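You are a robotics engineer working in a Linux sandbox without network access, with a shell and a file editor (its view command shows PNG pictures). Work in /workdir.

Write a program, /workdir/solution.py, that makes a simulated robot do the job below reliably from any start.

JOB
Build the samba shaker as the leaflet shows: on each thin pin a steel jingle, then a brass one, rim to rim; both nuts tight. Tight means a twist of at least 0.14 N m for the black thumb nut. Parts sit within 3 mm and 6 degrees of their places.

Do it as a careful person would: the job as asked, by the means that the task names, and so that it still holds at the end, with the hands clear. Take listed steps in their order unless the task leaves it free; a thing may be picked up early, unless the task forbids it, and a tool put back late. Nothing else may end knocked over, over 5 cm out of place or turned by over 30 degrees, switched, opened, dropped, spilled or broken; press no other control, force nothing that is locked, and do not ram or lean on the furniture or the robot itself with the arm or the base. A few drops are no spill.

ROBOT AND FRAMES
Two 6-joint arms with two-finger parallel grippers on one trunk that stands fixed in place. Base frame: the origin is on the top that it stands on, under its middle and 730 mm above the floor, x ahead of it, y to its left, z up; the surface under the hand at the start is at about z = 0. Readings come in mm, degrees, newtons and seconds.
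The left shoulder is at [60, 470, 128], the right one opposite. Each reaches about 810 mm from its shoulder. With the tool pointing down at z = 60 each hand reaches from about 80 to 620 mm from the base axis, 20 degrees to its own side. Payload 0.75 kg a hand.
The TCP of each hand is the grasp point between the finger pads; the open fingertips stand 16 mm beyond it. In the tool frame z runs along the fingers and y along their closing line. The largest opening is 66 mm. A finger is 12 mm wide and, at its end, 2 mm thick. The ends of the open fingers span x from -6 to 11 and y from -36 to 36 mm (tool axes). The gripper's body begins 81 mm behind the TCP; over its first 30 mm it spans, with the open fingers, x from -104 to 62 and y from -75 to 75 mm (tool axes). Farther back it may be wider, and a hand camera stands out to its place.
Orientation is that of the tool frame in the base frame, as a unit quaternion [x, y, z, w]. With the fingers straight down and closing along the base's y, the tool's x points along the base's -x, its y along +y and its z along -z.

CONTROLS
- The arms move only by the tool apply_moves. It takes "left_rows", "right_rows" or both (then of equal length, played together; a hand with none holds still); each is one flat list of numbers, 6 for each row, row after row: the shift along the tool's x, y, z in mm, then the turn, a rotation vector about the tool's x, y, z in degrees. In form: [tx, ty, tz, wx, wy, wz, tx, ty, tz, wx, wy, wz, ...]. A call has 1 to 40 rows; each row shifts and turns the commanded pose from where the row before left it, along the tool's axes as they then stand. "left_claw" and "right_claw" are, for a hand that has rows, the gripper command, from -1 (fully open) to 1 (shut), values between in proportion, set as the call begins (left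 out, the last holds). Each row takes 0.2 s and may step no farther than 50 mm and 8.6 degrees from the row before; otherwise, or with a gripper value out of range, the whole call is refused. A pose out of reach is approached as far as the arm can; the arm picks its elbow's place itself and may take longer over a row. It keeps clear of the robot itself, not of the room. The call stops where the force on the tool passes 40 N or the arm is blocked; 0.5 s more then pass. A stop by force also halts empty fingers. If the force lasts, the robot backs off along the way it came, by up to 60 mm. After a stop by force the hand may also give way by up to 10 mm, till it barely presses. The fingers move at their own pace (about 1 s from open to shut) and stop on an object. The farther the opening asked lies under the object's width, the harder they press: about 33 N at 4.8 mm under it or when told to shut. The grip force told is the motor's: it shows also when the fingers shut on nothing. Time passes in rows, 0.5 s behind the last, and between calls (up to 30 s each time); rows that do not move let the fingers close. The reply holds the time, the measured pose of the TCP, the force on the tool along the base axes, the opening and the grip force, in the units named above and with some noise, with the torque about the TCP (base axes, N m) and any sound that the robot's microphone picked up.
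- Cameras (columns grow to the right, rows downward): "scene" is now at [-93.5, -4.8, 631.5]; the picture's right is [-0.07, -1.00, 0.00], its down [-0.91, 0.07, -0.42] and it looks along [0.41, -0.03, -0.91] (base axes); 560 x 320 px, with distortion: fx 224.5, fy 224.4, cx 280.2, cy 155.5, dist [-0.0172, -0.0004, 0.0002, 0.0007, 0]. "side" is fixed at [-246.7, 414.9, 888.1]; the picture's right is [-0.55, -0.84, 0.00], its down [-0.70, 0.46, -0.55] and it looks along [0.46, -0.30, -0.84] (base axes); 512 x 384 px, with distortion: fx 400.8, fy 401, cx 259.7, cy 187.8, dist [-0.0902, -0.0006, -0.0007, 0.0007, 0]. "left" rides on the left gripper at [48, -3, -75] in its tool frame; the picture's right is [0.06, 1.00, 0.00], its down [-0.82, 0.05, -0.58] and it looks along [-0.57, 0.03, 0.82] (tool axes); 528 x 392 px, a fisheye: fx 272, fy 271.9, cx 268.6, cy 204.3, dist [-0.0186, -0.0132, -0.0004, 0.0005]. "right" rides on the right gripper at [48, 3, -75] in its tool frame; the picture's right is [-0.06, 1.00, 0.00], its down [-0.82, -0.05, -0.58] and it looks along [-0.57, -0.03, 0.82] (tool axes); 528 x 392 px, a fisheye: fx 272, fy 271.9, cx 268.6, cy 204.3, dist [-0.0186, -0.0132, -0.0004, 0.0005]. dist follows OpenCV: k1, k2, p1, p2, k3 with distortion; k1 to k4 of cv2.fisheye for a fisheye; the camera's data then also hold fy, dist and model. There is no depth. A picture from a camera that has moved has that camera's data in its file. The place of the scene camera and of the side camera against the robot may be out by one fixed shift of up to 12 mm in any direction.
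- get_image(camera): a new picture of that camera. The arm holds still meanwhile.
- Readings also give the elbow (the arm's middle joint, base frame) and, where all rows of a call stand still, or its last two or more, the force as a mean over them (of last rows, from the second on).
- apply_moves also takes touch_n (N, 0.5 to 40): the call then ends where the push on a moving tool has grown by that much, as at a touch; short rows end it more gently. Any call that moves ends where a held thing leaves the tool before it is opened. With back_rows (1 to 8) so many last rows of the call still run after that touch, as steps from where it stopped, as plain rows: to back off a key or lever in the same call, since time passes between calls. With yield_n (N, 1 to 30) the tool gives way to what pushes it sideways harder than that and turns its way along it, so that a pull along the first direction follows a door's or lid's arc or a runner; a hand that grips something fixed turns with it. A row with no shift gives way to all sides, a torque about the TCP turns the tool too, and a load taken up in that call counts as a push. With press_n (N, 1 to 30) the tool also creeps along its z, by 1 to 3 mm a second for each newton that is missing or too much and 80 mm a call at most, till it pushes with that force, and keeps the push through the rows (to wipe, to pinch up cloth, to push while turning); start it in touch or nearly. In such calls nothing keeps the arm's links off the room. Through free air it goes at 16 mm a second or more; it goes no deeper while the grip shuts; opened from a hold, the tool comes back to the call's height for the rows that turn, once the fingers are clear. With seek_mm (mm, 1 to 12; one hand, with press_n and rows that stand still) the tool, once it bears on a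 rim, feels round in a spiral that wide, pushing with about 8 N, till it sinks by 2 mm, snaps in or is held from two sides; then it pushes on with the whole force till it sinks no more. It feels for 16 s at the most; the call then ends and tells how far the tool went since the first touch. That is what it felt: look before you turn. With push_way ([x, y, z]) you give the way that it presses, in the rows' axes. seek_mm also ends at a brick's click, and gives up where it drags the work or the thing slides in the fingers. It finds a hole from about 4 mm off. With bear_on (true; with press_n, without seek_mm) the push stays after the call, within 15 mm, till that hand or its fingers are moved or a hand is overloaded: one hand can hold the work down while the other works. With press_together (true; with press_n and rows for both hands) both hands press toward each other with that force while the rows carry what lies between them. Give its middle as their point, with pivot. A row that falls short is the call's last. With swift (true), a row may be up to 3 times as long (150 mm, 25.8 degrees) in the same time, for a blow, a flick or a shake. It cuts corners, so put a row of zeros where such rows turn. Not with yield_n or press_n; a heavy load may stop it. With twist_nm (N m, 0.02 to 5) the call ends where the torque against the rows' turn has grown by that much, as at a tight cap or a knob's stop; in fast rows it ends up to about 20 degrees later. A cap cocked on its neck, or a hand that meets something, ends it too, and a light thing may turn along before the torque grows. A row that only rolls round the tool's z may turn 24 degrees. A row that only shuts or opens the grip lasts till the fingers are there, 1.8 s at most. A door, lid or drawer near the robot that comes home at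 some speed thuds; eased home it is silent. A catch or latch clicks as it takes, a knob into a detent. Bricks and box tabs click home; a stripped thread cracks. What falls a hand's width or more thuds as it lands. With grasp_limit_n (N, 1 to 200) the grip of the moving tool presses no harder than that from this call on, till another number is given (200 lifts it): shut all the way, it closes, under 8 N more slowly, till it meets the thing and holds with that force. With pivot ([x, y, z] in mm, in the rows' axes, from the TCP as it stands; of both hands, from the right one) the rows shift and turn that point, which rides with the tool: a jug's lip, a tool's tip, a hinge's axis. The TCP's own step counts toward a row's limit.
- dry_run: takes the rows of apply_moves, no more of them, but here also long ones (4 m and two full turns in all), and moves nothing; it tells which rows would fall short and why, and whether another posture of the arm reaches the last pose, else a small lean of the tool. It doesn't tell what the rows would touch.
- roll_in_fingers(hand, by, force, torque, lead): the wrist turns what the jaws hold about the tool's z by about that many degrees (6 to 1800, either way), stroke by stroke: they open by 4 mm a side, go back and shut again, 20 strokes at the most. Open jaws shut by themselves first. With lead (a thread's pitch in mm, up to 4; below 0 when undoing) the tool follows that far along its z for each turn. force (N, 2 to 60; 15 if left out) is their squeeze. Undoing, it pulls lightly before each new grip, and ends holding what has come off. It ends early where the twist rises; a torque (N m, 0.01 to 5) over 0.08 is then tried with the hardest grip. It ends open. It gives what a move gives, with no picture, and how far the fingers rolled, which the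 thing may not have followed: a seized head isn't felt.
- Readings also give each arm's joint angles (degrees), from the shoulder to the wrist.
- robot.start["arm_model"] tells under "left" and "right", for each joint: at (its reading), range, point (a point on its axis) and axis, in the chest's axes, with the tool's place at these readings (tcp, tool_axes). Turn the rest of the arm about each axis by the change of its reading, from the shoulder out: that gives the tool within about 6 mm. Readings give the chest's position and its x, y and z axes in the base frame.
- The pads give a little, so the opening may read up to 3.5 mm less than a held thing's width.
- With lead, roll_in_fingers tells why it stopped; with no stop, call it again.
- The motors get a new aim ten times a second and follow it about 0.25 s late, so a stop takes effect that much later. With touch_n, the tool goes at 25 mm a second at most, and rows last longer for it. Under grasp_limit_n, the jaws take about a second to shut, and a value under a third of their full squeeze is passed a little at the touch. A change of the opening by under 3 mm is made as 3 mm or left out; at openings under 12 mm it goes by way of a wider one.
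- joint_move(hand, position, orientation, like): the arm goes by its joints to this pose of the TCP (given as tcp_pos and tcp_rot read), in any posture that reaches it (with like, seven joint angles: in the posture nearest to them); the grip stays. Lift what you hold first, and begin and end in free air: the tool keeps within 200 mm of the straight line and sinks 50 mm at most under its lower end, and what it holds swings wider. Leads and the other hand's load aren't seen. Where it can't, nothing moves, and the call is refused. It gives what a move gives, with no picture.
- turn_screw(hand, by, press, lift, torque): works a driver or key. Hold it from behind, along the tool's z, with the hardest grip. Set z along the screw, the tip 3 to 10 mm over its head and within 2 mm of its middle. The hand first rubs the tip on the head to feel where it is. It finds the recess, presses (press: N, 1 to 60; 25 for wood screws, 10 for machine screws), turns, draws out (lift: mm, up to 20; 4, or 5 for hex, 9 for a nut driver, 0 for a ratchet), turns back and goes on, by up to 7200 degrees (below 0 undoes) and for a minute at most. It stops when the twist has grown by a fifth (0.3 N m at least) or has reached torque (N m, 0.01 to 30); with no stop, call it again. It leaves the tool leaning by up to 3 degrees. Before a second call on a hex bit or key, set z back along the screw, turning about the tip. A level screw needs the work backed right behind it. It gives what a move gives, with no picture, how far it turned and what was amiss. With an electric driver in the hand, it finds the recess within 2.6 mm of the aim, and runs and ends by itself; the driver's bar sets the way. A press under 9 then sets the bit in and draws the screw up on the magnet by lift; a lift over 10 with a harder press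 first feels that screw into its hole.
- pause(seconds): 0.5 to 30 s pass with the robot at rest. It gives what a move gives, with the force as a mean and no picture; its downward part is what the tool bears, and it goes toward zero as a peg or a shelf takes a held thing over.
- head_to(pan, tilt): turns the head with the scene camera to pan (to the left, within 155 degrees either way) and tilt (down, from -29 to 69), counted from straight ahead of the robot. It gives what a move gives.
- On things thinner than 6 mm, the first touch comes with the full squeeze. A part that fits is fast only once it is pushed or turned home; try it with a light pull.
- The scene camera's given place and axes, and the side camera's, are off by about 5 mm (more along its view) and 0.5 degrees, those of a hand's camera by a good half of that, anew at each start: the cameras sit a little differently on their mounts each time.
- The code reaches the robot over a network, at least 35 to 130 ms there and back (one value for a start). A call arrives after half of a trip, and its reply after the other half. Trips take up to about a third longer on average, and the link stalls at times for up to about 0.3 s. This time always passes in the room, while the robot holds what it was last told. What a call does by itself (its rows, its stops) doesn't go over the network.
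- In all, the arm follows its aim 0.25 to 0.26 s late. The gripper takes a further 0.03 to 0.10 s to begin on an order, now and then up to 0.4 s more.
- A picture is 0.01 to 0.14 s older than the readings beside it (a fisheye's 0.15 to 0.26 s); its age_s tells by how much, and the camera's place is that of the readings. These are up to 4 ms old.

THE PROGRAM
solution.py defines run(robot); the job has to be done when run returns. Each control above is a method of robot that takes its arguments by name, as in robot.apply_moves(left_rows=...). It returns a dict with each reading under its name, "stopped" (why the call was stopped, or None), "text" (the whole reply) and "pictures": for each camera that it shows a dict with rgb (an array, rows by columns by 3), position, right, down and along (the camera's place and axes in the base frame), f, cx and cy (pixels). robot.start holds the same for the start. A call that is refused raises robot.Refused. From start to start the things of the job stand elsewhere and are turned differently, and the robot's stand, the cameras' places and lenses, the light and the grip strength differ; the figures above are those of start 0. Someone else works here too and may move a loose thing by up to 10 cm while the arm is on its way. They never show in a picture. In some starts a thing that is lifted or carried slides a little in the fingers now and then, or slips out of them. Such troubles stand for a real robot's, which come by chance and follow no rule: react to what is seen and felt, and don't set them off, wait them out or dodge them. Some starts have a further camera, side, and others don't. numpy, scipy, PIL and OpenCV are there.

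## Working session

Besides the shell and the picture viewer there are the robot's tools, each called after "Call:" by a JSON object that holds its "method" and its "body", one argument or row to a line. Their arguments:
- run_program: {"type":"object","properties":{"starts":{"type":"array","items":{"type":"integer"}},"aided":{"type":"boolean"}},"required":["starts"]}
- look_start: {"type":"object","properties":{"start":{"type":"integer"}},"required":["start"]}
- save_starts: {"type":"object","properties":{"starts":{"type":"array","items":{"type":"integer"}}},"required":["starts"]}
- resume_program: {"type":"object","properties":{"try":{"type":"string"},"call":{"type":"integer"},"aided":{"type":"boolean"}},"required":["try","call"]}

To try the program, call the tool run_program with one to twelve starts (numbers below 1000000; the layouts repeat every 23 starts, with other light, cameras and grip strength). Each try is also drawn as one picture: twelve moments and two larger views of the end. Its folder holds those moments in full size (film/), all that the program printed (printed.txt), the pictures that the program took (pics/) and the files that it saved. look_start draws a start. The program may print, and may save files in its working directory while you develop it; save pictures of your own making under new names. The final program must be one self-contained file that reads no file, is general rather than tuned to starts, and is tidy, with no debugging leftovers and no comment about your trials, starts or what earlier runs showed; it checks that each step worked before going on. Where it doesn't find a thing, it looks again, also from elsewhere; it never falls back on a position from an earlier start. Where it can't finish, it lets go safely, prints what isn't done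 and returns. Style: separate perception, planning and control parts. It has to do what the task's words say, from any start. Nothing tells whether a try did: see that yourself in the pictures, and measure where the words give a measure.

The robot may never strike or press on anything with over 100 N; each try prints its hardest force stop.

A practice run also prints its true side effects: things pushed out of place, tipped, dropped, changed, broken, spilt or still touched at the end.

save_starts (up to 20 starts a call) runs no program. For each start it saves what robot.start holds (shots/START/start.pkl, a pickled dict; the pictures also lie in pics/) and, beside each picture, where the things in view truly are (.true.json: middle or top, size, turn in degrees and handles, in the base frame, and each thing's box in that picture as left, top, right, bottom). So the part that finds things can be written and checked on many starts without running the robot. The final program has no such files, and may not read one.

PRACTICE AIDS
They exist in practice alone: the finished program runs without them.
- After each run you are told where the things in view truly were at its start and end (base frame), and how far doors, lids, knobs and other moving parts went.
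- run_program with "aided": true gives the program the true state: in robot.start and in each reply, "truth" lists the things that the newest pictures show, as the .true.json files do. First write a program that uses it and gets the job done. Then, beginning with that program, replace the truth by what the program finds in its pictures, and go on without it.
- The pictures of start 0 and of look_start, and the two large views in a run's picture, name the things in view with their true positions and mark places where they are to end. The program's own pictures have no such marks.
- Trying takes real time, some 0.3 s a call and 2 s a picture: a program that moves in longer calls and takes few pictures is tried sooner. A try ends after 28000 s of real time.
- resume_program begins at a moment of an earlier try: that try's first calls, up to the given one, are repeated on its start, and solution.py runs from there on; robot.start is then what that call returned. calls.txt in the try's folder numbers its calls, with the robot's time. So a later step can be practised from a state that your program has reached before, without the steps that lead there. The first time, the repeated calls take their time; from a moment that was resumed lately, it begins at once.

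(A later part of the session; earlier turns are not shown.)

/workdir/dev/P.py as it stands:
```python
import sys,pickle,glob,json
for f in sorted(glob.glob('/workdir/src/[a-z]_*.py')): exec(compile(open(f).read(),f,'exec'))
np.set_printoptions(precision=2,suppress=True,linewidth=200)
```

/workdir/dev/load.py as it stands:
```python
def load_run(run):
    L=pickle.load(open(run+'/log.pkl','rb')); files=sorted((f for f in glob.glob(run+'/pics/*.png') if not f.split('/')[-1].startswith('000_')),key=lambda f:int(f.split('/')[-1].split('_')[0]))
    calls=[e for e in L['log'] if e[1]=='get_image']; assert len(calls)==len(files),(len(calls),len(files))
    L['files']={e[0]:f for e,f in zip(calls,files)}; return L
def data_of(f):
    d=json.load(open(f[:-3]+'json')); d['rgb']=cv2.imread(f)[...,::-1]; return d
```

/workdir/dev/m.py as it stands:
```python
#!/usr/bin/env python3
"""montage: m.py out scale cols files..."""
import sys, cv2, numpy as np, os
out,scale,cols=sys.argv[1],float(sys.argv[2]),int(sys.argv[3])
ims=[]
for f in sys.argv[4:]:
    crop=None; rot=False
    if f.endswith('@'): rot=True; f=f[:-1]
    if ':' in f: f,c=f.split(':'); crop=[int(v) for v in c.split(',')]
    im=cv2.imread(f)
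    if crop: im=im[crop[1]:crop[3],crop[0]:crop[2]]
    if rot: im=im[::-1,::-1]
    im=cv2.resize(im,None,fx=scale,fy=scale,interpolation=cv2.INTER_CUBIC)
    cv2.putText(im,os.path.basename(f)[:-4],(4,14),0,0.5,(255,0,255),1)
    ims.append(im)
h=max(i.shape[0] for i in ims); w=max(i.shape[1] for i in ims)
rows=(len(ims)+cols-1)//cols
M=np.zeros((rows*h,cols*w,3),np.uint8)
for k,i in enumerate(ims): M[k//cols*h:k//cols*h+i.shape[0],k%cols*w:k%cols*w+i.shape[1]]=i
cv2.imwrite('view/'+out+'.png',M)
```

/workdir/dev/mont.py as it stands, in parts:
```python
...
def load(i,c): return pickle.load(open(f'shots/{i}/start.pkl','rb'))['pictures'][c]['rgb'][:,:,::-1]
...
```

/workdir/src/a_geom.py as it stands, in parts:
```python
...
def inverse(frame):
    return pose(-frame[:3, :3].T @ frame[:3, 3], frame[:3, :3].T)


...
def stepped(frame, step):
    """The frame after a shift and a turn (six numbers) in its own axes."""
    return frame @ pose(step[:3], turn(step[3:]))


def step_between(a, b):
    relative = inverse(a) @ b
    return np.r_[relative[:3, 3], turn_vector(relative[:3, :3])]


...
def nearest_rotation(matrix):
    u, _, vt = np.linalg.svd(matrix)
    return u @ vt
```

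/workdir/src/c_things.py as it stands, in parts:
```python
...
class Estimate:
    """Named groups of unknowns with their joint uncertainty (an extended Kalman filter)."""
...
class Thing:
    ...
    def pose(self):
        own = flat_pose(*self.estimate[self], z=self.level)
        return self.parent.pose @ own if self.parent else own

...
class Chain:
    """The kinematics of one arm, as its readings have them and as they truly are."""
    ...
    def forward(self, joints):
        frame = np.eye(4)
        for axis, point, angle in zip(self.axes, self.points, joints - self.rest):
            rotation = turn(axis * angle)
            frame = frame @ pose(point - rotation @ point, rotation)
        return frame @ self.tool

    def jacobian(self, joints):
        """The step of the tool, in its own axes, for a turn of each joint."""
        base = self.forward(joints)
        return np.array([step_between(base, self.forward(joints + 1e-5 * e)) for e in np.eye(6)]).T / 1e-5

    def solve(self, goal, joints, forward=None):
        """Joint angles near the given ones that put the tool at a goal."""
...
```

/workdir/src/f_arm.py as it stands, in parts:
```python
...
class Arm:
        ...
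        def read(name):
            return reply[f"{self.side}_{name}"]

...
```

Call:
{"method": "run_program", "body": {
  "starts": [0]
}}

```text
start 0: the program ran to its end; ended at 763 s after 667 calls; force stops 0; side effects: shaker rail is still touched; picture: runs/009_start0/film.png
truly, at the start (base frame, mm): green shaker frame middle [161.0, 28.0, 32.0], turned -89.0 degrees; steel jingle middle [250.0, 341.0, 28.0], turned -82.0 degrees; steel jingle middle [328.0, 352.0, 28.0], turned -82.0 degrees; steel jingle middle [262.0, 264.0, 28.0], turned -82.0 degrees; steel jingle middle [339.0, 275.0, 28.0], turned -82.0 degrees; brass jingle middle [232.0, -213.0, 23.0], turned -89.0 degrees; brass jingle middle [310.0, -211.0, 23.0], turned -89.0 degrees; brass jingle middle [234.0, -291.0, 23.0], turned -89.0 degrees; brass jingle middle [312.0, -289.0, 23.0], turned -89.0 degrees; red spacer middle [97.0, 279.0, 15.0], turned -53.0 degrees; red spacer middle [340.0, 80.0, 15.0], turned 118.0 degrees; red spacer middle [294.0, -365.0, 15.0], turned 46.0 degrees; yellow top rail middle [286.0, 45.0, 5.0], turned -86.0 degrees; black thumb nut middle [163.0, -361.0, 10.0], turned -109.0 degrees; black thumb nut middle [70.0, 40.0, 10.0], turned -79.0 degrees; shaker leaflet middle [495.0, -55.0, 133.0], turned -92.0 degrees
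truly, at the end (base frame, mm): green shaker frame middle [156.0, 29.0, 32.0], turned -88.0 degrees; steel jingle middle [158.0, -65.0, 16.0], turned -125.0 degrees; steel jingle middle [154.0, 68.0, 16.0], turned -149.0 degrees; steel jingle middle [156.0, -11.0, 16.0], turned -114.0 degrees; steel jingle middle [152.0, 123.0, 16.0], turned -135.0 degrees; brass jingle middle [154.0, 69.0, 23.0], turned -50.0 degrees; brass jingle middle [152.0, 124.0, 23.0], turned -39.0 degrees; brass jingle middle [159.0, -65.0, 23.0], turned 1.0 degrees; brass jingle middle [157.0, -12.0, 23.0], turned 13.0 degrees; red spacer middle [156.0, 29.0, 27.0], turned -57.0 degrees; red spacer middle [152.0, 163.0, 27.0], turned 96.0 degrees; red spacer middle [160.0, -107.0, 27.0], turned 98.0 degrees; yellow top rail middle [249.0, 598.0, 250.0], turned 35.0 degrees; black thumb nut middle [163.0, -361.0, 10.0], turned -109.0 degrees; black thumb nut middle [70.0, 40.0, 10.0], turned -79.0 degrees; tube rattle middle [535.0, 600.0, 70.0], turned -90.0 degrees
Traceback (most recent call last):
  File "solution.py", line 1366, in fill
    self.mount(transfer, seat)
    ~~~~~~~~~~^^^^^^^^^^^^^^^^
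  File "solution.py", line 1336, in mount
    self.sight_frame(transfer, seat)
    ~~~~~~~~~~~~~~~~^^^^^^^^^^^^^^^^
  File "solution.py", line 1321, in sight_frame
    raise Mishap("the frame is not seen")
sol.Mishap: the frame is not seen
[667] END robot t 762 real 626 cpu 44
```

```bash
cd /workdir && grep -E "settle|push|inspect|PLAN|!!!" runs/009_start0/log.txt | cut -c1-150 | awk 'NR%1==0' | grep -v "^.*look" | head -90; tail -22 runs/009_start0/log.txt | cut -c1-200
```

```text
[53] PLAN t=83 steel jingle at -95 mm along the frame cost 2.3 left tilt 0 from [250.5 340.3  24. ] head -34 -79 to [165.4 -68.2  12. ]
[70]    settle True 1 [ 0.4 -0.6  0.8] rot [-0.5 -0.2  0.2]
[72]    settle True 1 [ 0.1 -0.  -0.1] rot [0.5 0.3 0.2]
[94]    settle True 1 [ 0.4  0.1 -0.3] rot [0.2 0.2 0.6]
[95]    push [ 0.  -0.2 -1.1] F [ 1.  -3.3  2.1]
[96]    push [-0.1 -0.2  0.8] F [-0.5 -0.9  1.5]
[100]    inspect 0.82 [ 0.7  0.6 -1.9  2.6  1.2 -0. ]
[100] PLAN t=138 steel jingle at -40 mm along the frame cost 2.3 left tilt 0 from [258.2 265.9  24. ] head -46 -78 to [161.4 -11.1  12. ]
[117]    settle True 2 [-0.2  0.3  0.2] rot [-0.4  0.2 -0.2]
[119]    settle True 1 [-0.4 -0.2 -0.5] rot [0.5 0.1 0.1]
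[143]    settle True 1 [0.1 0.1 0.4] rot [ 0.2  0.1 -0. ]
[144]    push [-0.3  0.3  0.6] F [0.2 0.2 2.6]
[145]    push [-1.  -0.6  1.1] F [ 0.9 -1.8  2.4]
[149]    inspect 0.91 [ 0.6  1.2 -1.   4.4  4.1 -0. ]
[149] PLAN t=185 steel jingle at +40 mm along the frame cost 2.1 left tilt 0 from [322.8 354.6  24. ] head -24 -91 to [157.7  69.2  12. ]
[166]    settle True 2 [ 0.1 -0.7  0.4] rot [ 0.1 -0.5 -0.1]
[168]    settle True 1 [0.6 0.2 0.8] rot [-0.1  0.2 -0.1]
[189]    settle True 1 [ 0.4 -0.2 -0.6] rot [-0.1 -0.2 -0.1]
[190]    push [ 0.4 -0.7  1.2] F [ 0.8 -1.3  1.7]
[191]    push [ 0.  -0.1  1. ] F [ 0.3 -0.5  1.4]
[195]    inspect 0.82 [ 0.2  0.6 -1.   0.2  3.6  0.1]
[195] PLAN t=231 steel jingle at +95 mm along the frame cost 2.1 left tilt 0 from [333.5 277.2  24. ] head -35 -90 to [155.3 124.1  12. ]
[210]    settle True 0 [-0.6  0.4 -1.3] rot [-0.1 -0.2  0. ]
[211]    settle True 0 [0.6 0.3 0.4] rot [0.1 0.3 0.1]
[229]    settle True 2 [ 0.   0.4 -0.5] rot [ 0.2 -0.  -0.1]
[230]    push [-0.2  0.1  0.7] F [ 0.3 -0.1  1.6]
[231]    push [ 0.1 -0.9  0.4] F [ 0.4 -1.2  2.7]
[235]    inspect 0.76 [ 0.2  0.7 -2.6 -2.3  2.7 -0. ]
[235] PLAN t=273 brass jingle at -95 mm along the frame cost 6.9 right tilt 0 from [ 234.1 -288.9   19. ] head 46 136 to [160.8 -66.4  19. ]
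[250]    settle True 3 [-0.5 -0.6  0.7] rot [ 0.2 -0.6  0.1]
[251]    settle True 0 [-0.6  0.5 -0.4] rot [-0.2  0.1 -0. ]
[272]    settle True 0 [ 0.3 -0.2  0.9] rot [ 0.3  0.1 -0.1]
[273]    push [ 0.9  0.2 -0.1] F [0.2 1.4 1.4]
[274]    push [0.6 0.8 2. ] F [ 0.8 -0.4  7.8]
[282]    inspect 0.52 [ 1.1  0.1 -1.   1.7  1.2 -0. ]
[282] PLAN t=327 brass jingle at -40 mm along the frame cost 7.4 right tilt 0 from [ 306.5 -288.3   19. ] head 36 138 to [154.7 -11.3  19. ]
[291]    settle True 0 [0.5 0.6 0.2] rot [-0.   0.  -0.2]
[293]    settle True 1 [-0.4 -0.3 -0.1] rot [0.1 0.3 0.4]
[319]    settle True 5 [ 0.3 -0.3 -1.1] rot [-0.1 -0.  -0. ]
[320]    push [-0.8 -0.7  2.6] F [0.8 1.6 1.8]
[321]    push [-0.9 -1.2  2.9] F [0.7 0.7 1. ]
[329]    inspect 0.59 [ 0.4  0.5 -0.7  1.2  0.7 -0. ]
[329] PLAN t=374 brass jingle at +40 mm along the frame cost 6.8 right tilt 0 from [ 226.1 -212.3   19. ] head 57 96 to [150.1  68.4  19. ]
[338]    settle True 0 [0.2 0.1 0.6] rot [ 0.2 -0.1 -0.4]
[343]    settle True 4 [ 0.6 -0.5 -0.5] rot [-0.4  0.4 -0.4]
[368]    settle True 6 [ 0.2  0.3 -0. ] rot [0.  0.  0.2]
[369]    push [-0.5 -1.4 -1.7] F [0.8 3.9 1.2]
[370]    push [-0.3 -0.2  3.2] F [-0.6  2.7  2. ]
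[378]    inspect 0.72 [ 1.5  0.5 -0.8  2.2  7.5 -0. ]
[378] PLAN t=422 brass jingle at +95 mm along the frame cost 9.3 right tilt 13 from [ 304.5 -210.4   19. ] head 47 96 to [149.5 124.1  19. ]
[393]    settle True 4 [ 0.8 -0.4  0.4] rot [-0.2  0.1 -0.1]
[400]    settle True 6 [0.8 0.1 0.2] rot [-0.1  0.3  0.2]
[430]    settle False 9 [1.6 1.8 2.2] rot [0.9 0.2 0.2]
[431]    push [ 3.6  1.1 11.5] F [-0.2 -6.9  5.6]
[454]    settle False 9 [ 1.  -1.2 -1.4] rot [-0.2  0.2 -0.5]
[455]    push [0.4 0.  4.9] F [0.5 2.  2.1]
[478]    settle False 9 [-1.   0.4 -1.4] rot [-0.1  0.   0.6]
[479]    push [-0.2  0.1  2.9] F [-0.7  3.   1. ]
[480]    push [-0.9  0.3  5.6] F [0.4 2.2 2.3]
[484]    inspect 0.55 [ 1.7  0.7 -0.6  2.3  3.2  0. ]
[484] PLAN t=530 spacer at +0 mm along the frame cost 1.8 left tilt 0 from [ 97.4 273.2   0. ] head -79 -78 to [150.9  27.9  12. ]
[496]    settle True 2 [ 0.   0.6 -1.4] rot [0.3 0.1 0.1]
[498]    settle True 1 [ 0.6 -0.5 -0.5] rot [ 0.4 -0.3  0.5]
[518]    settle True 1 [ 0.   0.1 -0.3] rot [ 0.2 -0.2  0.3]
[519]    push [0.2 0.3 0.1] F [-0.4 -0.7  1.7]
[520]    push [-0.3  0.5  1.3] F [ 0.9 -0.9  1.9]
[524]    inspect 0.97 [ 0.2 -0.2 -0.7  0.7  2.3  0. ]
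[524] PLAN t=582 spacer at -135 mm along the frame cost 1.7 right tilt 0 from [ 299.3 -367.7    0. ] head 23 75 to [ 155.8 -106.7   12. ]
[540]    settle True 0 [-0.7 -0.4  0.1] rot [-0.1 -0.1  0.1]
[542]    settle True 1 [-0.5 -0.4 -0.8] rot [-0.  -0.2  0. ]
[564]    settle True 0 [-0.2  0.1  0.1] rot [-0.1  0.2  0.4]
[565]    push [-0.4 -0.7  0.8] F [0.4 0.4 1.3]
[566]    push [ 0.1 -0.2  0.4] F [0.5 0.8 1.2]
[570]    inspect 0.76 [-1.7  0.5 -1.3  0.5 -1.7 -0. ]
[570] PLAN t=634 spacer at +135 mm along the frame cost 2.1 left tilt 0 from [341.6  76.7   0. ] head -54 -74 to [147.  164.8  12. ]
[590]    settle True 4 [-0.9  0.4 -0.5] rot [-0.3  0.1 -0.5]
[597]    settle True 6 [-0.7  0.   0.7] rot [ 0.1 -0.3  0.2]
[620]    settle True 3 [-0.2  0.   0.8] rot [-0.2  0.1  0.2]
[621]    push [-0.2 -0.7  0.2] F [ 0.  -1.2  1.3]
[622]    push [-0.5 -0.4  1.3] F [ 0.4 -0.6  2.1]
[630]    inspect 0.81 [ 0.2 -0.3 -0.7 -0.2  2.6  0. ]
[630] PLAN t=699 rail at +0 mm along the frame cost 3.0 left tilt 0 from [281.   45.2   0. ] head 274 272 to [152.3  27.   42. ]
[641]    settle True 0 [ 0.  -0.2 -0.2] rot [-0.4 -0.1  0.1]
[642]    settle True 0 [-0.3 -0.2  0.3] rot [ 0.3 -0.1 -0.1]
[598]    opening 0 -> 14.7
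[605]    look left z 115 hold 1.00 [ 2.1  0.6 30.7] tilt [ 0.4 -0.3] rai 0.96 [-0.2  0.4  0.2] | fra 0.98 [ 1.3 -1.1  0.3]
[612]    look left z 117 hold 0.97 [ 1.9  0.5 30.8] tilt [ 0.8 -0.4] rai 1.00 [-0.3 -0.2  0.6] | fra 0.89 [-1.2 -0.8 -0.1]
[616]    look left z 103 hold 1.00 [ 1.8  0.5 30.9] tilt [ 0.9 -0.3] peg 0.91  | peg 0.96  | rai 0.97 [ 0.  -1.8  0.6]
[620]    settle True 3 [-0.2  0.   0.8] rot [-0.2  0.1  0.2]
[621]    push [-0.2 -0.7  0.2] F [ 0.  -1.2  1.3]
[622]    push [-0.5 -0.4  1.3] F [ 0.4 -0.6  2.1]
[623]    opening 24 -> 24.6
[630]    look left z 103  peg 0.91  | peg 0.97  | rai 0.98 [ 0.3 -1.3  0.5] | fra 0.94 [-0.5 -2.6  0.1]
[630]    inspect 0.81 [ 0.2 -0.3 -0.7 -0.2  2.6  0. ]
[630]    measure spa 0.84 [ 0.2  0.2 -0.2]
[630] PLAN t=699 rail at +0 mm along the frame cost 3.0 left tilt 0 from [281.   45.2   0. ] head 274 272 to [152.3  27.   42. ]
[635]    look left z 103  peg 0.91  | rai 0.98 [0.8 0.3 0.9] | fra 0.82 [-0.1  0.1  0.2]
[640]    look left z 41  peg 0.99  | rai 0.94 [0.6 0.4 0.9] | fra 0.57 [-0.7 -0.   0.9]
[641]    settle True 0 [ 0.  -0.2 -0.2] rot [-0.4 -0.1  0.1]
[642]    settle True 0 [-0.3 -0.2  0.3] rot [ 0.3 -0.1 -0.1]
[643]    opening 0 -> 35.5
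[648]    look left z 100 hold 0.92 [ 4.4  0.4 17.9] tilt [0.3 0.2] peg 0.96  | fra 0.62 [0.5 0.  0.2]
[655]    look left z 105 hold 0.80 [ 4.3  0.4 17.9] tilt [0.4 0.2] peg 0.85 
[660]    look left z 100 hold 0.79 [ 4.2  0.4 18. ] tilt [0.3 0.1] peg 0.93 
[665]    look left z 99 hold 0.80 [ 4.2  0.4 18. ] tilt [0.5 0.1] peg 0.93 
[667] END robot t 762 real 626 cpu 44
```

```bash
cd /workdir/runs/009_start0 && python3 ../../dev/m.py ../../../view/m1 0.8 3 v0655.jpg v0648.jpg v0640.jpg v0612.jpg v0616.jpg v0484.jpg 2>&1; cd /workdir; python3 dev/m.py m1 0.75 3 runs/009_start0/v0{655,648,640,612,616,484}.jpg
```

```text
(no output)
```

View /workdir/view/m1.png

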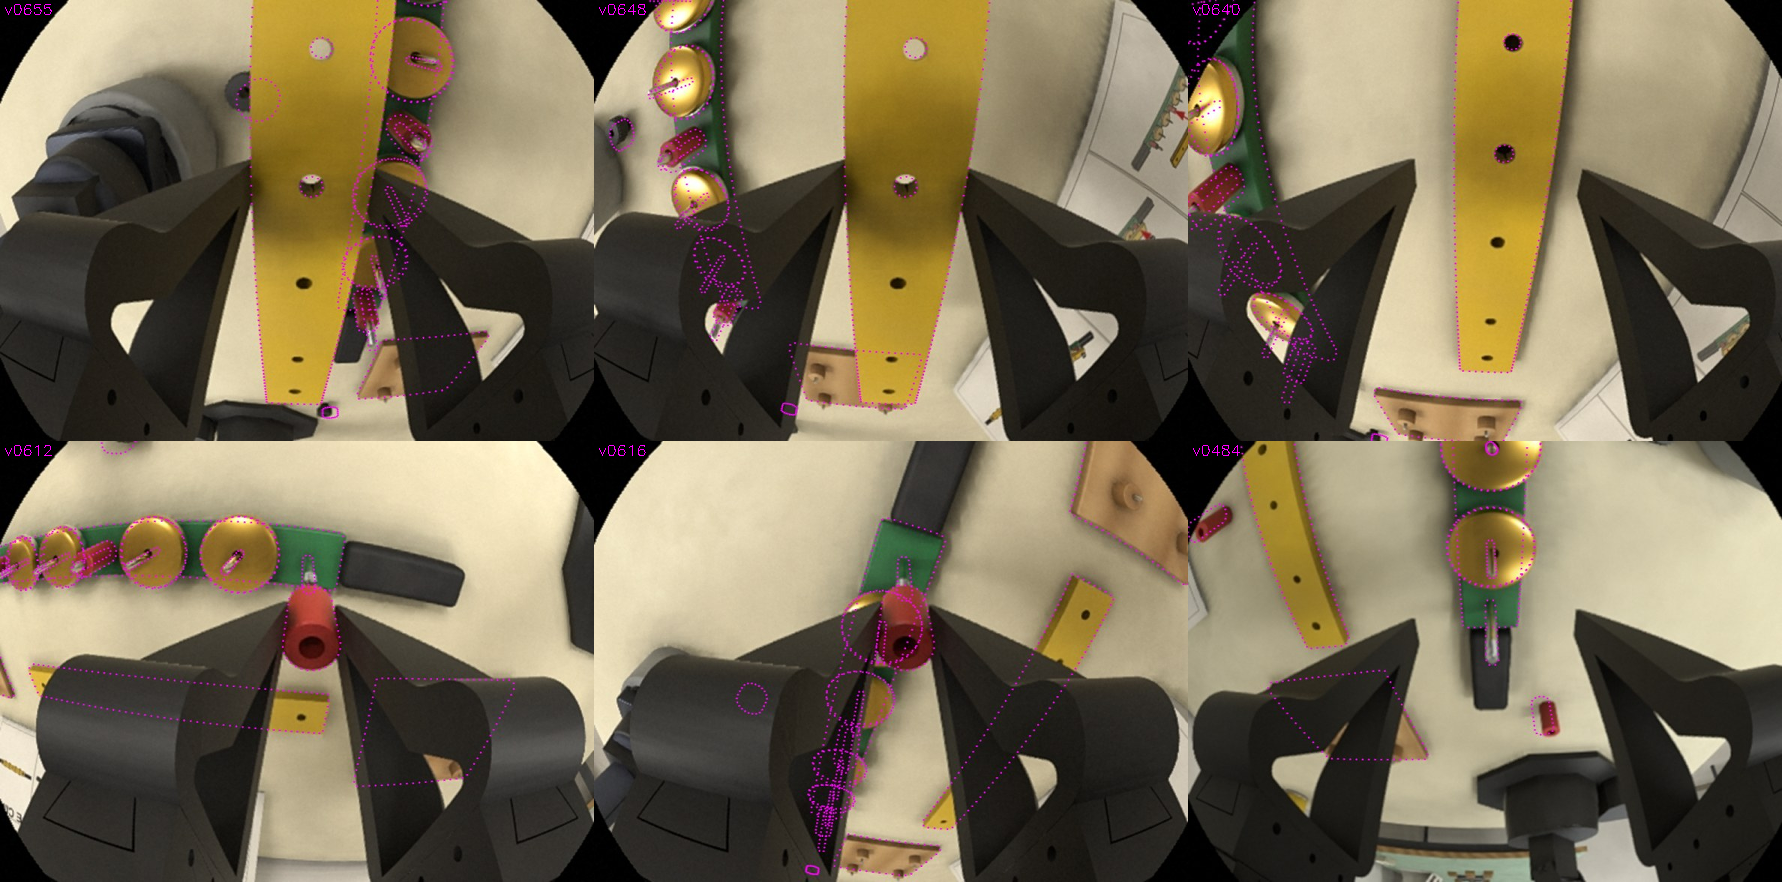

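```bash
cd /workdir && cat > dev/jt.py <<'EOF'
exec(open('dev/P.py').read())
L=pickle.load(open(sys.argv[1]+'/log.pkl','rb')); a,b=int(sys.argv[2]),int(sys.argv[3]); h=sys.argv[4]
st=L['start'] if 'arm_model' in L['start'] else pickle.load(open('shots/0/start.pkl','rb'))
C=Chain(Estimate(),st,h); q0=None
for n,nm,kw,r in L['log']:
    if h+'_tcp_pos' not in r or n<a-1 or n>b: continue
    q=C.solve(pose(r[h+'_tcp_pos'],Rotation.from_quat(r[h+'_tcp_rot']).as_matrix()),np.radians(r[h+'_joint angles'])[Chain.JOINTS])
    if q0 is not None:
        rows=np.array(kw.get(h+'_rows',[0]*6)).reshape(-1,6)*np.r_[1,1,1,[np.pi/180]*3]; T=C.forward(q0)
        for w in rows: T=stepped(T,w)
        print(n,nm[:5],len(rows),'cmd',np.degrees(C.solve(T,q0)-q0),'got',np.degrees(q-q0),r[h+'_tcp_pos'],r[h+'_contact_force'])
    q0=q
print(np.degrees(q))
EOF
python3 dev/jt.py runs/009_start0 416 431 right; sed -n '/^\[41[0-9]\]/p' runs/009_start0/log.txt | cut -c1-170
```

```text
417 apply 14 cmd [-1.12  0.01  1.32  0.64 -0.54 79.59] got [-0.68  0.3   0.56  0.64  0.04 79.59] [149.5, 128.7, 92.8] [0.2, -0.7, -0.1]
418 apply 3 cmd [ 0.67 -1.28  5.59 -0.46 -6.   -1.08] got [ 0.12 -0.21  5.26 -0.46 -6.09 -0.1 ] [150.5, 131.4, 68.0] [3.0, 10.5, 0.2]
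419 pause 1 cmd [0. 0. 0. 0. 0. 0.] got [ 0.02 -0.05  0.07 -0.   -0.02  0.02] [150.3, 131.3, 68.1] [1.8, 10.0, -0.9]
421 apply 2 cmd [ 0.06  1.33  0.6   0.41 -0.3  -0.23] got [ 0.02 -0.05  0.67  0.18 -0.41 -0.53] [149.4, 130.4, 64.9] [0.7, 3.7, 0.9]
422 apply 1 cmd [-0.    0.48 -0.97 -0.   -0.02 -0.  ] got [ 0.01  0.75 -1.02  0.13  0.72  0.02] [148.9, 131.0, 62.5] [-2.0, -10.1, -1.2]
423 apply 1 cmd [-0.63  0.1   1.12 -0.02 -0.04 -0.  ] got [-0.07 -0.2   0.93  0.19 -0.68 -0.15] [148.9, 130.1, 59.6] [-0.2, -1.8, 0.4]
424 apply 1 cmd [-0.05 -0.    0.   -0.   -0.   -0.  ] got [-0.03  0.19 -0.1  -0.02  0.33 -0.02] [149.1, 129.1, 58.0] [-0.9, -4.7, 0.5]
425 apply 1 cmd [-0.    0.01 -1.16 -0.    0.01  0.  ] got [-0.02  0.14 -0.32 -0.07 -0.16 -0.08] [149.8, 130.6, 58.5] [-2.0, -7.3, -1.4]
426 apply 1 cmd [ 0.   -1.24  1.01 -0.    0.08  0.01] got [ 0.02 -0.01  0.16 -0.04  0.01  0.03] [149.6, 130.0, 57.7] [1.0, 10.5, -0.4]
427 apply 1 cmd [ 0.   -0.28  0.08 -0.    0.01  0.  ] got [-0.03 -0.02  0.04  0.04  0.49 -0.02] [149.4, 128.2, 57.4] [0.8, 7.8, -2.0]
428 apply 1 cmd [ 0.59  0.03 -1.44  0.03  0.02 -0.  ] got [ 0.   -0.24 -0.17  0.16 -0.47 -0.11] [149.3, 130.8, 61.3] [0.6, 0.7, -3.6]
429 apply 1 cmd [-0.67 -0.    1.07 -0.04 -0.    0.  ] got [-0.04 -0.37  0.6   0.11 -0.3   0.  ] [149.2, 130.0, 61.9] [2.6, 11.7, -0.4]
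430 apply 1 cmd [-0.02  1.18 -0.92 -0.   -0.05 -0.  ] got [-0.1  -0.12  0.19 -0.15 -0.78  0.06] [151.1, 131.8, 62.5] [-0.2, 0.0, -0.6]
431 apply 5 cmd [ 0.83  0.75  2.08 -0.67 -1.09  1.13] got [ 0.02  0.17  0.15 -0.65 -0.15  0.86] [153.0, 131.2, 59.8] [-0.2, -6.9, 5.6]
[ 80.2   49.56  44.77   3.17  73.51 -18.42]
[415]    look right z 91 hold 0.93 [ 4.3  0.4 13.1] tilt [-11.2   0.7] peg 0.83  | fra 0.80 [-2.1 -0.  -1.3]
```

```bash
cd /workdir && cat > dev/jt.py <<'EOF'
exec(open('dev/P.py').read())
L=pickle.load(open(sys.argv[1]+'/log.pkl','rb')); h=sys.argv[2]; rng=[tuple(map(int,a.split('-'))) for a in sys.argv[3:]]
st=L['start'] if 'arm_model' in L['start'] else pickle.load(open('shots/0/start.pkl','rb'))
C=Chain(Estimate(),st,h); q0=None; T=None; c0=None
for n,nm,kw,r in L['log']:
    if h+'_tcp_pos' not in r: continue
    q=C.solve(pose(r[h+'_tcp_pos'],Rotation.from_quat(r[h+'_tcp_rot']).as_matrix()),np.radians(r[h+'_joint angles'])[Chain.JOINTS])
    if nm=='joint_move' and kw['hand']==h: T=pose(kw['position'],Rotation.from_quat(kw['orientation']).as_matrix())
    if T is None: continue
    rows=np.array(kw.get(h+'_rows',[])).reshape(-1,6)*np.r_[1,1,1,[np.pi/180]*3]
    for w in rows: T=stepped(T,w)
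    if any(a-1<=n<=b for a,b in rng):
        c=C.solve(T,q)
        if any(a<=n<=b for a,b in rng): print(n,nm[:5],len(rows),'dcmd',np.degrees(c-c0)[:5],'got',np.degrees(q-q0)[:5],'err',np.degrees(c-q)[:5],np.round(r[h+'_contact_force']))
        q0,c0=q,c
EOF
python3 dev/jt.py runs/009_start0 right 394-400 421-430 445-454 ; python3 dev/jt.py runs/009_start0 left 591-597
```

```text
394 apply 2 dcmd [ 0.65  1.56  0.61  0.44 -1.38] got [ 0.23  0.45  0.53 -0.01 -1.24] err [ 0.35  0.26  0.07  0.2  -1.  ] [ 1. -0.  2.]
395 apply 1 dcmd [-0.    0.37  0.   -0.   -0.  ] got [ 0.06  0.42  0.17 -0.09 -0.08] err [ 0.28  0.2  -0.09  0.29 -0.92] [-0.  0.  1.]
396 apply 1 dcmd [ 0.   -1.09 -1.08  0.    0.  ] got [-0.05  0.03 -0.    0.21 -0.43] err [ 0.34 -0.92 -1.17  0.08 -0.49] [ 1. -1. -3.]
397 apply 1 dcmd [-0.69 -0.25  0.    0.   -0.  ] got [ 0.01 -0.25 -0.22  0.1   0.06] err [-0.35 -0.92 -0.96 -0.02 -0.55] [-1.  0. -3.]
398 apply 1 dcmd [-0.18  0.    1.15 -0.   -0.  ] got [-0.2  -0.33  0.36  0.11  0.08] err [-0.33 -0.59 -0.16 -0.12 -0.63] [ 3.  3. -1.]
399 apply 1 dcmd [-0.    1.37 -1.05 -0.    0.  ] got [-0.21  0.69 -0.38  0.04  0.2 ] err [-0.12  0.09 -0.83 -0.16 -0.83] [-3. -3. -1.]
400 apply 1 dcmd [ 0.74 -1.25  1.02 -0.   -0.  ] got [ 0.04 -0.14 -0.1   0.18  0.2 ] err [ 0.58 -1.02  0.29 -0.34 -1.03] [ 3.  3. -2.]
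421 apply 2 dcmd [ 33.48  45.25 -82.54   3.82  39.76] got [ 33.85  44.26 -81.     3.22  38.6 ] err [ 0.21 -0.02 -1.25  0.26  0.13] [1. 4. 1.]
422 apply 1 dcmd [ 0.    0.49 -1.   -0.   -0.  ] got [ 0.01  0.75 -1.02  0.13  0.72] err [ 0.2  -0.28 -1.23  0.13 -0.59] [ -2. -10.  -1.]
423 apply 1 dcmd [-0.63  0.13  1.04  0.    0.  ] got [-0.07 -0.2   0.93  0.19 -0.68] err [-0.36  0.05 -1.11 -0.06  0.09] [-0. -2.  0.]
424 apply 1 dcmd [-0.05 -0.    0.   -0.   -0.  ] got [-0.03  0.19 -0.1  -0.02  0.33] err [-0.38 -0.14 -1.01 -0.04 -0.23] [-1. -5.  0.]
425 apply 1 dcmd [ 0.   -0.   -1.14 -0.   -0.  ] got [-0.02  0.14 -0.32 -0.07 -0.16] err [-0.36 -0.28 -1.82  0.03 -0.07] [-2. -7. -1.]
426 apply 1 dcmd [ 0.   -1.31  1.16 -0.   -0.  ] got [ 0.02 -0.01  0.16 -0.04  0.01] err [-0.39 -1.57 -0.82  0.07 -0.08] [ 1. 10. -0.]
427 apply 1 dcmd [ 0.   -0.29  0.1  -0.   -0.  ] got [-0.03 -0.02  0.04  0.04  0.49] err [-0.36 -1.83 -0.77  0.04 -0.58] [ 1.  8. -2.]
428 apply 1 dcmd [ 0.6  -0.   -1.39 -0.   -0.  ] got [ 0.   -0.24 -0.17  0.16 -0.47] err [ 0.23 -1.59 -1.98 -0.12 -0.11] [ 1.  1. -4.]
429 apply 1 dcmd [-0.67  0.    1.07  0.    0.  ] got [-0.04 -0.37  0.6   0.11 -0.3 ] err [-0.41 -1.22 -1.52 -0.23  0.19] [ 3. 12. -0.]
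430 apply 1 dcmd [-0.03  1.22 -1.02  0.    0.  ] got [-0.1  -0.12  0.19 -0.15 -0.78] err [-0.34  0.11 -2.73 -0.08  0.97] [-0.  0. -1.]
445 apply 2 dcmd [ 1.22 -0.03  1.02 -0.86  0.31] got [ 0.54 -0.04 -0.28 -0.93  1.01] err [ 0.34  0.13 -1.42 -0.02  0.27] [1. 3. 1.]
446 apply 1 dcmd [ 0.04  0.32  0.   -0.   -0.  ] got [ 0.06  0.29  0.23 -0.02  0.15] err [ 0.32  0.16 -1.65  0.    0.12] [-1. -8.  0.]
447 apply 1 dcmd [ 0.    0.1  -1.26 -0.   -0.  ] got [-0.02  0.28 -0.91  0.22  0.1 ] err [ 0.34 -0.03 -2.01 -0.22  0.02] [ -1. -10.  -2.]
448 apply 1 dcmd [-0.63 -1.11  1.31 -0.   -0.  ] got [ 0.   -0.08  0.24  0.02  0.1 ] err [-0.29 -1.05 -0.93 -0.24 -0.08] [1. 6. 0.]
449 apply 1 dcmd [-0.11 -0.    0.   -0.   -0.  ] got [-0.01  0.07  0.5  -0.25 -0.3 ] err [-0.4  -1.12 -1.43  0.01  0.22] [ 3. 11.  0.]
450 apply 1 dcmd [ 0.   -0.23  0.   -0.   -0.  ] got [-0.09 -0.06  0.11  0.04  0.22] err [-0.31 -1.28 -1.54 -0.03 -0.01] [ 0. -1. -2.]
451 apply 1 dcmd [ 0.66 -0.   -1.31 -0.   -0.  ] got [ 0.15 -0.03 -0.7  -0.18 -0.15] err [ 0.21 -1.26 -2.15  0.15  0.15] [ 0. -2. -2.]
452 apply 1 dcmd [-0.    0.    1.31  0.    0.  ] got [0.03 0.01 0.09 0.23 0.04] err [ 0.18 -1.26 -0.92 -0.08  0.1 ] [1. 9. 1.]
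453 apply 1 dcmd [-0.67 -0.    0.27 -0.   -0.  ] got [-0.04 -0.28  0.83  0.16 -0.52] err [-0.45 -0.99 -1.48 -0.25  0.62] [0. 6. 1.]
454 apply 1 dcmd [-0.12 -0.    0.   -0.   -0.  ] got [-0.26 -0.04  0.19  0.06  0.11] err [-0.31 -0.95 -1.68 -0.3   0.51] [ 0.  6. -1.]
591 apply 1 dcmd [ 0.05  1.65 -0.18 -0.58 -0.27] got [-0.01 -0.07 -0.26 -0.57 -0.22] err [ 0.39 -0.27 -0.59 -0.04 -0.47] [-3.  5. -0.]
592 apply 1 dcmd [ 0.2   0.88  0.    0.   -0.  ] got [ 0.27  0.87 -0.14 -0.07 -0.07] err [ 0.33 -0.26 -0.44  0.02 -0.4 ] [-3.  3.  1.]
593 apply 1 dcmd [ 0.    0.    1.08 -0.    0.  ] got [ 0.04  0.13  0.39  0.06 -0.16] err [ 0.29 -0.39  0.25 -0.04 -0.23] [ 0. -0.  1.]
594 apply 1 dcmd [-0.69 -1.23 -0.    0.    0.  ] got [-0.22  0.01  0.16 -0.06  0.24] err [-0.19 -1.63  0.09  0.03 -0.47] [ 3. -5. -1.]
595 apply 1 dcmd [ 0.67 -0.15 -1.3  -0.   -0.  ] got [ 0.28 -0.03 -0.41  0.06  0.02] err [ 0.21 -1.76 -0.8  -0.03 -0.5 ] [-2.  0. -3.]
596 apply 1 dcmd [-0.74 -0.11 -0.    0.    0.  ] got [-0.26 -0.36  0.12 -0.09 -0.47] err [-0.27 -1.51 -0.92  0.06 -0.02] [ 2. -2. -1.]
597 apply 1 dcmd [0.68 0.   1.12 0.   0.  ] got [ 0.17 -0.03  0.21  0.05  0.18] err [ 0.24 -1.49 -0.02  0.02 -0.2 ] [ 4. -5. -2.]
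```

```bash
cd /workdir && cat > dev/jn.py <<'EOF'
exec(open('dev/P.py').read())
L=pickle.load(open(sys.argv[1]+'/log.pkl','rb'))
st=L['start'] if 'arm_model' in L['start'] else pickle.load(open('shots/0/start.pkl','rb'))
for h in('left','right'):
  C=Chain(Estimate(),st,h); q0=None; S={}
  for n,nm,kw,r in L['log']:
    if h+'_tcp_pos' not in r: continue
    q=np.radians(r[h+'_joint angles'])[Chain.JOINTS]
    if q0 is not None:
        rows=np.array(kw.get(h+'_rows',[])).reshape(-1,6)*np.r_[1,1,1,[np.pi/180]*3]; k=None
        if nm=='pause': k='pause'
        elif nm=='apply_moves' and len(rows)==0: k='other arm moves'
        elif len(rows)==1 and not rows.any(): k='zero row'
        elif len(rows)==1:
            d=np.degrees(np.linalg.solve(C.jacobian(q0),rows[0]))
            if abs(d[4])<.06: k='settle big' if abs(d[1:3]).max()>.5 else 'settle small'
        if k: S.setdefault(k,[]).append(np.degrees(q-q0))
    q0=q
  for k,v in S.items(): print(h,k,len(v),np.std(v,0))
EOF
python3 dev/jn.py runs/009_start0; python3 - <<'EOF'
import pickle
L=pickle.load(open('/workdir/runs/009_start0/log.pkl','rb'))
for e in L['log'][421:430]: print(e[0],e[3]['right_joint angles'],e[3]['right_tcp_rot'],e[3]['right_elbow'])
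EOF
```

```text
left other arm moves 154 [0.03 0.02 0.03 0.01 0.01 0.02]
left pause 184 [0.02 0.05 0.08 0.02 0.07 0.03]
left settle big 22 [0.21 0.38 0.33 0.14 0.21 0.19]
left zero row 13 [0.09 0.12 0.14 0.07 0.12 0.13]
left settle small 8 [0.23 0.2  0.08 0.03 0.2  0.08]
right other arm moves 138 [0.03 0.03 0.04 0.01 0.03 0.02]
right pause 184 [0.03 0.04 0.07 0.02 0.07 0.04]
right settle big 36 [0.15 0.27 0.39 0.14 0.26 0.13]
right settle small 20 [0.08 0.16 0.28 0.14 0.22 0.1 ]
right zero row 10 [0.06 0.17 0.1  0.2  0.21 0.22]
422 [80.4, 49.9, 0.0, 43.6, 3.6, 75.0, -19.0] [0.755, -0.647, -0.078, -0.07] [105.0, -205.9, 275.9]
423 [80.4, 49.9, 0.0, 44.1, 3.8, 74.7, -19.1] [0.755, -0.647, -0.079, -0.069] [105.0, -205.9, 275.9]
424 [80.3, 50.0, 0.0, 44.1, 3.8, 74.9, -19.2] [0.755, -0.647, -0.077, -0.066] [105.1, -205.9, 275.2]
425 [80.3, 50.1, 0.0, 43.8, 3.7, 74.7, -19.2] [0.756, -0.647, -0.078, -0.069] [105.0, -205.2, 274.9]
426 [80.3, 50.1, 0.0, 44.0, 3.7, 74.7, -19.2] [0.756, -0.647, -0.077, -0.068] [105.0, -205.2, 274.9]
427 [80.3, 50.0, 0.0, 44.3, 3.7, 75.0, -19.2] [0.756, -0.647, -0.075, -0.064] [104.9, -206.1, 275.0]
428 [80.3, 49.9, 0.0, 43.8, 3.9, 74.8, -19.3] [0.756, -0.646, -0.08, -0.07] [105.1, -205.9, 276.3]
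429 [80.3, 49.5, 0.0, 44.5, 3.9, 74.4, -19.3] [0.755, -0.646, -0.081, -0.07] [105.0, -206.8, 278.0]
430 [80.2, 49.4, 0.0, 44.6, 3.9, 73.7, -19.3] [0.754, -0.647, -0.083, -0.076] [105.0, -206.8, 278.0]
```

```bash
cd /workdir && python3 - <<'EOF'
exec(open('dev/P.py').read()); exec(open('dev/load.py').read())
L=load_run('runs/009_start0'); log=L['log']; D={}
rd=lambda r,h:pose(r[h+'_tcp_pos'],Rotation.from_quat(r[h+'_tcp_rot']).as_matrix())
for i,e in enumerate(log):
    if e[1]=='get_image' and e[2]['camera']!='scene':
        h=e[2]['camera']; d=json.load(open(L['files'][e[0]][:-3]+'json')); T=pose(d['position'],nearest_rotation(np.array([d['right'],d['down'],d['along']]).T))
        D.setdefault(h,[]).append(np.r_[step_between(rd(log[i-1][3],h),T)[:3],log[i-2][1]=='get_image'])
print(d)
for h,v in D.items():
    v=np.array(v); print(h,len(v),v[0],v.mean(0),v[v[:,3]==0].std(0),v[v[:,3]==1].std(0))
EOF
cat shots/0/pics/000_scene.true.json | head -c 1500
```

```text
{'position': [101.3, 70.2, 177.5], 'right': [0.997, 0.0583, -0.0506], 'down': [0.077, -0.8051, 0.588], 'along': [-0.0064, -0.5902, -0.8072], 'f': 272.0, 'cx': 268.6, 'cy': 204.3, 'fy': 271.9, 'dist': [-0.0186, -0.0132, -0.0004, 0.0005], 'model': 'fisheye', 'age_s': 0.199}
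left 100 [ 48.06  -3.   -75.13   0.  ] [ 48.16  -2.62 -75.02   0.54] [0.25 0.37 0.16 0.  ] [0.24 0.36 0.16 0.  ]
right 84 [ 47.73   3.31 -74.4    0.  ] [ 47.64   3.04 -74.22   0.55] [0.29 0.21 0.16 0.  ] [0.34 0.21 0.15 0.  ]
{"time_s": 0.0, "things": [{"name": "green shaker frame", "centre": [161.0, 28.0, 32.0], "size": [470.0, 36.0, 63.0], "yaw": -89.0, "tilt": 0, "foot_top_z": [0.0, 63.0], "box": [187, 150, 344, 176]}, {"name": "steel jingle", "centre": [250.0, 341.0, 28.0], "size": [46.0, 46.0, 7.0], "yaw": -82.0, "tilt": 0, "foot_top_z": [24.0, 31.0], "box": [155, 135, 170, 149]}, {"name": "steel jingle", "centre": [328.0, 352.0, 28.0], "size": [46.0, 46.0, 7.0], "yaw": -82.0, "tilt": 0, "foot_top_z": [24.0, 31.0], "box": [155, 115, 170, 128]}, {"name": "steel jingle", "centre": [262.0, 264.0, 28.0], "size": [46.0, 46.0, 7.0], "yaw": -82.0, "tilt": 0, "foot_top_z": [24.0, 31.0], "box": [180, 130, 196, 143]}, {"name": "steel jingle", "centre": [339.0, 275.0, 28.0], "size": [46.0, 46.0, 7.0], "yaw": -82.0, "tilt": 0, "foot_top_z": [24.0, 31.0], "box": [180, 110, 194, 123]}, {"name": "brass jingle", "centre": [232.0, -213.0, 23.0], "size": [46.0, 46.0, 7.0], "yaw": -89.0, "tilt": 0, "foot_top_z": [19.0, 26.0], "box": [334, 129, 349, 142]}, {"name": "brass jingle", "centre": [310.0, -211.0, 23.0], "size": [46.0, 46.0, 7.0], "yaw": -89.0, "tilt": 0, "foot_top_z": [19.0, 26.0], "box": [329, 109, 344, 121]}, {"name": "brass jingle", "centre": [234.0, -291.0, 23.0], "size": [46.0, 46.0, 7.0], "yaw": -89.0, "tilt": 0, "foot_top_z": [19.0, 26.0], "box": [358, 126, 373, 140]}, {"name": "brass jingle", "centre": [312.0, -289.0, 23.0], "size": [46.0, 46.0, 7.0], "yaw": -89.0, "tilt": 0, "foot_top_z": [19.
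```

```bash
cd /workdir && python3 - <<'EOF'
exec(open('dev/P.py').read()); exec(open('dev/load.py').read())
L=load_run('runs/009_start0'); log=L['log']; h='left'; M0=None; k=0
C=Chain(Estimate(),L['start'],h)
rd=lambda r,h:pose(r[h+'_tcp_pos'],Rotation.from_quat(r[h+'_tcp_rot']).as_matrix())
for i,e in enumerate(log):
    if e[1]=='get_image' and e[2]['camera']==h and (log[i-2][1]!='get_image' or k%5==0):
        d=json.load(open(L['files'][e[0]][:-3]+'json')); T=pose(d['position'],nearest_rotation(np.array([d['right'],d['down'],d['along']]).T)); r=log[i-1][3]
        q=np.radians(r[h+'_joint angles'])[Chain.JOINTS]
        M=inverse(rd(r,h))@T
        if M0 is None: M0=M
        k+=1
        if k<24: print(e[0],step_between(rd(r,h),T@inverse(M0))*[1,1,1,57.3,57.3,57.3],step_between(C.forward(q),T@inverse(M0))*[1,1,1,57.3,57.3,57.3],r[h+'_grip_width'],np.degrees(q).round())
EOF
```

```text
11 [ 0. -0. -0.  0. -0.  0.] [ 0.1   0.02 -0.03  0.06 -0.05 -0.04] 65.9 [ 71. -11. 108.   0.  84.  -0.]
14 [-0.07  0.76 -0.06 -0.03  0.1  -0.03] [-0.33  0.91 -0.14  0.01  0.01 -0.02] 65.9 [ 72.  -3. 107.   2.  76.  72.]
21 [-0.39 -0.51 -0.08 -0.01 -0.02  0.02] [-0.18 -0.05 -0.25 -0.11 -0.06 -0.02] 65.9 [ 71.   6. 100.   2.  74. -76.]
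28 [ 0.17  0.01 -0.14  0.07  0.01  0.  ] [ 0.69 -0.07  0.75  0.04  0.14 -0.04] 65.9 [ 71.   4. 105.   2.  59.  -3.]
57 [ 0.11  0.63  0.16 -0.   -0.01 -0.07] [ 0.27  0.73  0.59 -0.03  0.12  0.05] 60.2 [ 33. -18. 134.   3.  64.  -4.]
59 [ 0.13  0.75  0.08  0.    0.03 -0.06] [-0.12  0.74  0.24 -0.03  0.06  0.06] 60.2 [ 33. -18. 134.   3.  64.  -4.]
64 [ 0.19  0.56  0.15  0.06  0.03 -0.03] [0.38 0.27 0.75 0.02 0.08 0.06] 60.2 [ 33. -14. 140.   2.  54.  -4.]
76 [ 0.23  0.32  0.05  0.05 -0.03 -0.03] [ 0.27  0.33  0.54  0.02  0.07 -0.04] 43.8 [ 33. -20. 134.   2.  64.  -3.]
83 [-0.1   0.99  0.08  0.03  0.1   0.03] [-0.76  1.04  0.66 -0.07  0.02 -0.11] 43.8 [79. 44. 48.  3. 88. 77.]
92 [ 0.22 -0.19 -0.18  0.02  0.02 -0.07] [ 0.54 -0.66  0.23  0.07  0.06 -0.  ] 43.8 [79. 42. 54.  2. 82. -3.]
100 [ 0.07  0.19  0.12  0.05  0.   -0.09] [0.34 0.24 0.72 0.01 0.06 0.01] 53.8 [79. 41. 51.  2. 86. -2.]
103 [ 0.14  0.46  0.05  0.03 -0.    0.01] [0.29 0.09 0.21 0.05 0.03 0.03] 59.8 [ 45.  -9. 124.   3.  63.  -4.]
110 [ 0.27  0.34  0.24  0.06  0.12 -0.01] [ 0.28  0.29  0.4   0.01  0.06 -0.01] 59.8 [ 45.  -4. 128.   3.  54.  -4.]
123 [ 0.18  0.31  0.42 -0.01 -0.04 -0.01] [ 0.13  0.38  0.62 -0.02  0.05 -0.  ] 45.1 [ 45.  -8. 123.   2.  64.  -3.]
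130 [-0.1   0.9   0.26  0.01 -0.02 -0.01] [-0.4   0.81  0.22  0.04  0.05 -0.04] 45.1 [78. 30. 72.  3. 78. 77.]
132 [-0.12  1.17  0.35  0.03 -0.03 -0.01] [-0.34  1.03  0.73 -0.03  0.06 -0.04] 45.1 [78. 30. 72.  3. 78. 77.]
139 [ 0.12 -0.06  0.53  0.11 -0.02  0.03] [ 0.37  0.29  0.45  0.05  0.05 -0.05] 45.1 [78. 30. 75.  2. 74. -3.]
149 [ 0.17  0.04  0.01  0.03  0.03 -0.07] [-0.23 -0.19 -0.21  0.07 -0.11 -0.04] 54.1 [78. 29. 72.  2. 77. -3.]
152 [0.26 1.1  0.16 0.05 0.04 0.02] [ 0.    0.88  0.38  0.02 -0.03  0.02] 60.2 [ 22.  -8. 123.   3.  64.  -5.]
159 [ 0.15  0.56  0.23 -0.07  0.04  0.02] [ 0.17  0.64  0.62 -0.06  0.13  0.08] 60.2 [ 22.  -3. 128.   3.  54.  -4.]
161 [ 0.11  0.6   0.26 -0.07  0.08  0.02] [ 0.36  0.7   0.84 -0.06  0.17  0.07] 60.2 [ 22.  -3. 128.   3.  54.  -4.]
172 [-0.14  0.93 -0.18 -0.01 -0.02 -0.  ] [ 0.29  0.88  0.52  0.02  0.16 -0.09] 45.1 [ 22.  -7. 123.   2.  63.  -4.]
179 [ 0.08  0.74  0.43  0.04  0.09 -0.02] [-0.29  0.92  0.5  -0.01 -0.   -0.03] 45.1 [76. 14. 95.  3. 70. 71.]
```

```bash
cd /workdir && python3 - <<'EOF'
exec(open('dev/P.py').read()); exec(open('dev/load.py').read())
L=load_run('runs/009_start0'); log={e[0]:e for e in L['log']}; M0={}
rd=lambda r,h:pose(r[h+'_tcp_pos'],Rotation.from_quat(r[h+'_tcp_rot']).as_matrix())
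out=[]
for v in L['views']:
    h=v['side']; d=json.load(open(L['files'][v['n']][:-3]+'json')); T=pose(d['position'],nearest_rotation(np.array([d['right'],d['down'],d['along']]).T)); r=log[v['n']-1][3]
    M0.setdefault(h,inverse(rd(r,h))@T)
    if v['load']: out.append('%d %s %s off %s hold %s'%(v['n'],h[0],v['load'][:3],step_between(rd(r,h),T@inverse(M0[h]))[:3],v['hold'][:3,3]))
print('\n'.join(out[:30]))
EOF
```

```text
80 l ste off [ 0.26 -0.3  -0.15] hold [ 2.88  0.07 14.79]
87 l ste off [-0.06  0.26 -0.14] hold [ 2.86 -0.03 15.27]
92 l ste off [ 0.26 -0.97 -0.38] hold [ 1.96  0.18 15.55]
127 l ste off [-0.06 -0.46  0.02] hold [ 2.88  0.19 14.33]
134 l ste off [-0.08  0.36  0.03] hold [ 2.79  0.19 14.49]
141 l ste off [ 0.07 -0.58  0.05] hold [ 1.84  0.15 14.61]
176 l ste off [ 0.09 -0.1  -0.48] hold [ 4.52  0.19 15.95]
183 l ste off [ 0.13 -0.12 -0.09] hold [ 4.27  0.06 16.19]
187 l ste off [ 0.16 -0.73 -0.24] hold [ 4.27  0.06 16.19]
219 l ste off [ 0.17 -0.44 -0.19] hold [ 3.56  0.19 15.4 ]
222 l ste off [-0.88 -1.2  -0.12] hold [ 3.08  0.89 15.6 ]
226 l ste off [ 0.04 -0.96 -0.01] hold [ 3.08  0.89 15.6 ]
255 r bra off [ 0.08  0.03 -0.02] hold [ 3.94 -0.02 13.41]
262 r bra off [-0.36 -0.16 -0.38] hold [ 4.32  0.13 13.05]
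271 r bra off [-0.69 -0.14 -0.01] hold [ 4.4  0.2 12.9]
297 r bra off [-0.06  0.04 -0.21] hold [ 3.21  0.29 13.34]
304 r bra off [-0.77 -0.27 -0.4 ] hold [ 3.42  0.3  13.1 ]
313 r bra off [-0.81 -0.15  0.01] hold [ 3.47  0.34 12.97]
347 r bra off [-0.3   0.03 -0.02] hold [ 3.03  0.17 12.72]
354 r bra off [-0.75 -0.32 -0.2 ] hold [ 3.16  0.22 12.45]
361 r bra off [-0.15  0.17 -0.19] hold [ 3.22  0.35 12.36]
408 r bra off [ 0.2   0.22 -0.36] hold [ 4.26  0.31 13.3 ]
415 r bra off [-0.76  0.14 -0.33] hold [ 4.26  0.42 13.09]
420 r bra off [-0.21  0.13 -0.  ] hold [ 4.34  0.4  13.08]
439 r bra off [-0.39 -0.22 -0.52] hold [ 4.33  0.4  13.01]
444 r bra off [-0.1  -0.01 -0.06] hold [ 4.35  0.43 13.03]
463 r bra off [-0.54 -0.05 -0.24] hold [ 4.28  0.47 13.04]
468 r bra off [-0.07 -0.02 -0.29] hold [ 4.29  0.41 13.1 ]
502 l spa off [ 0.02 -0.74 -0.06] hold [ 4.47  0.28 30.17]
509 l spa off [0.06 0.07 0.05] hold [ 4.27  0.33 30.32]
```

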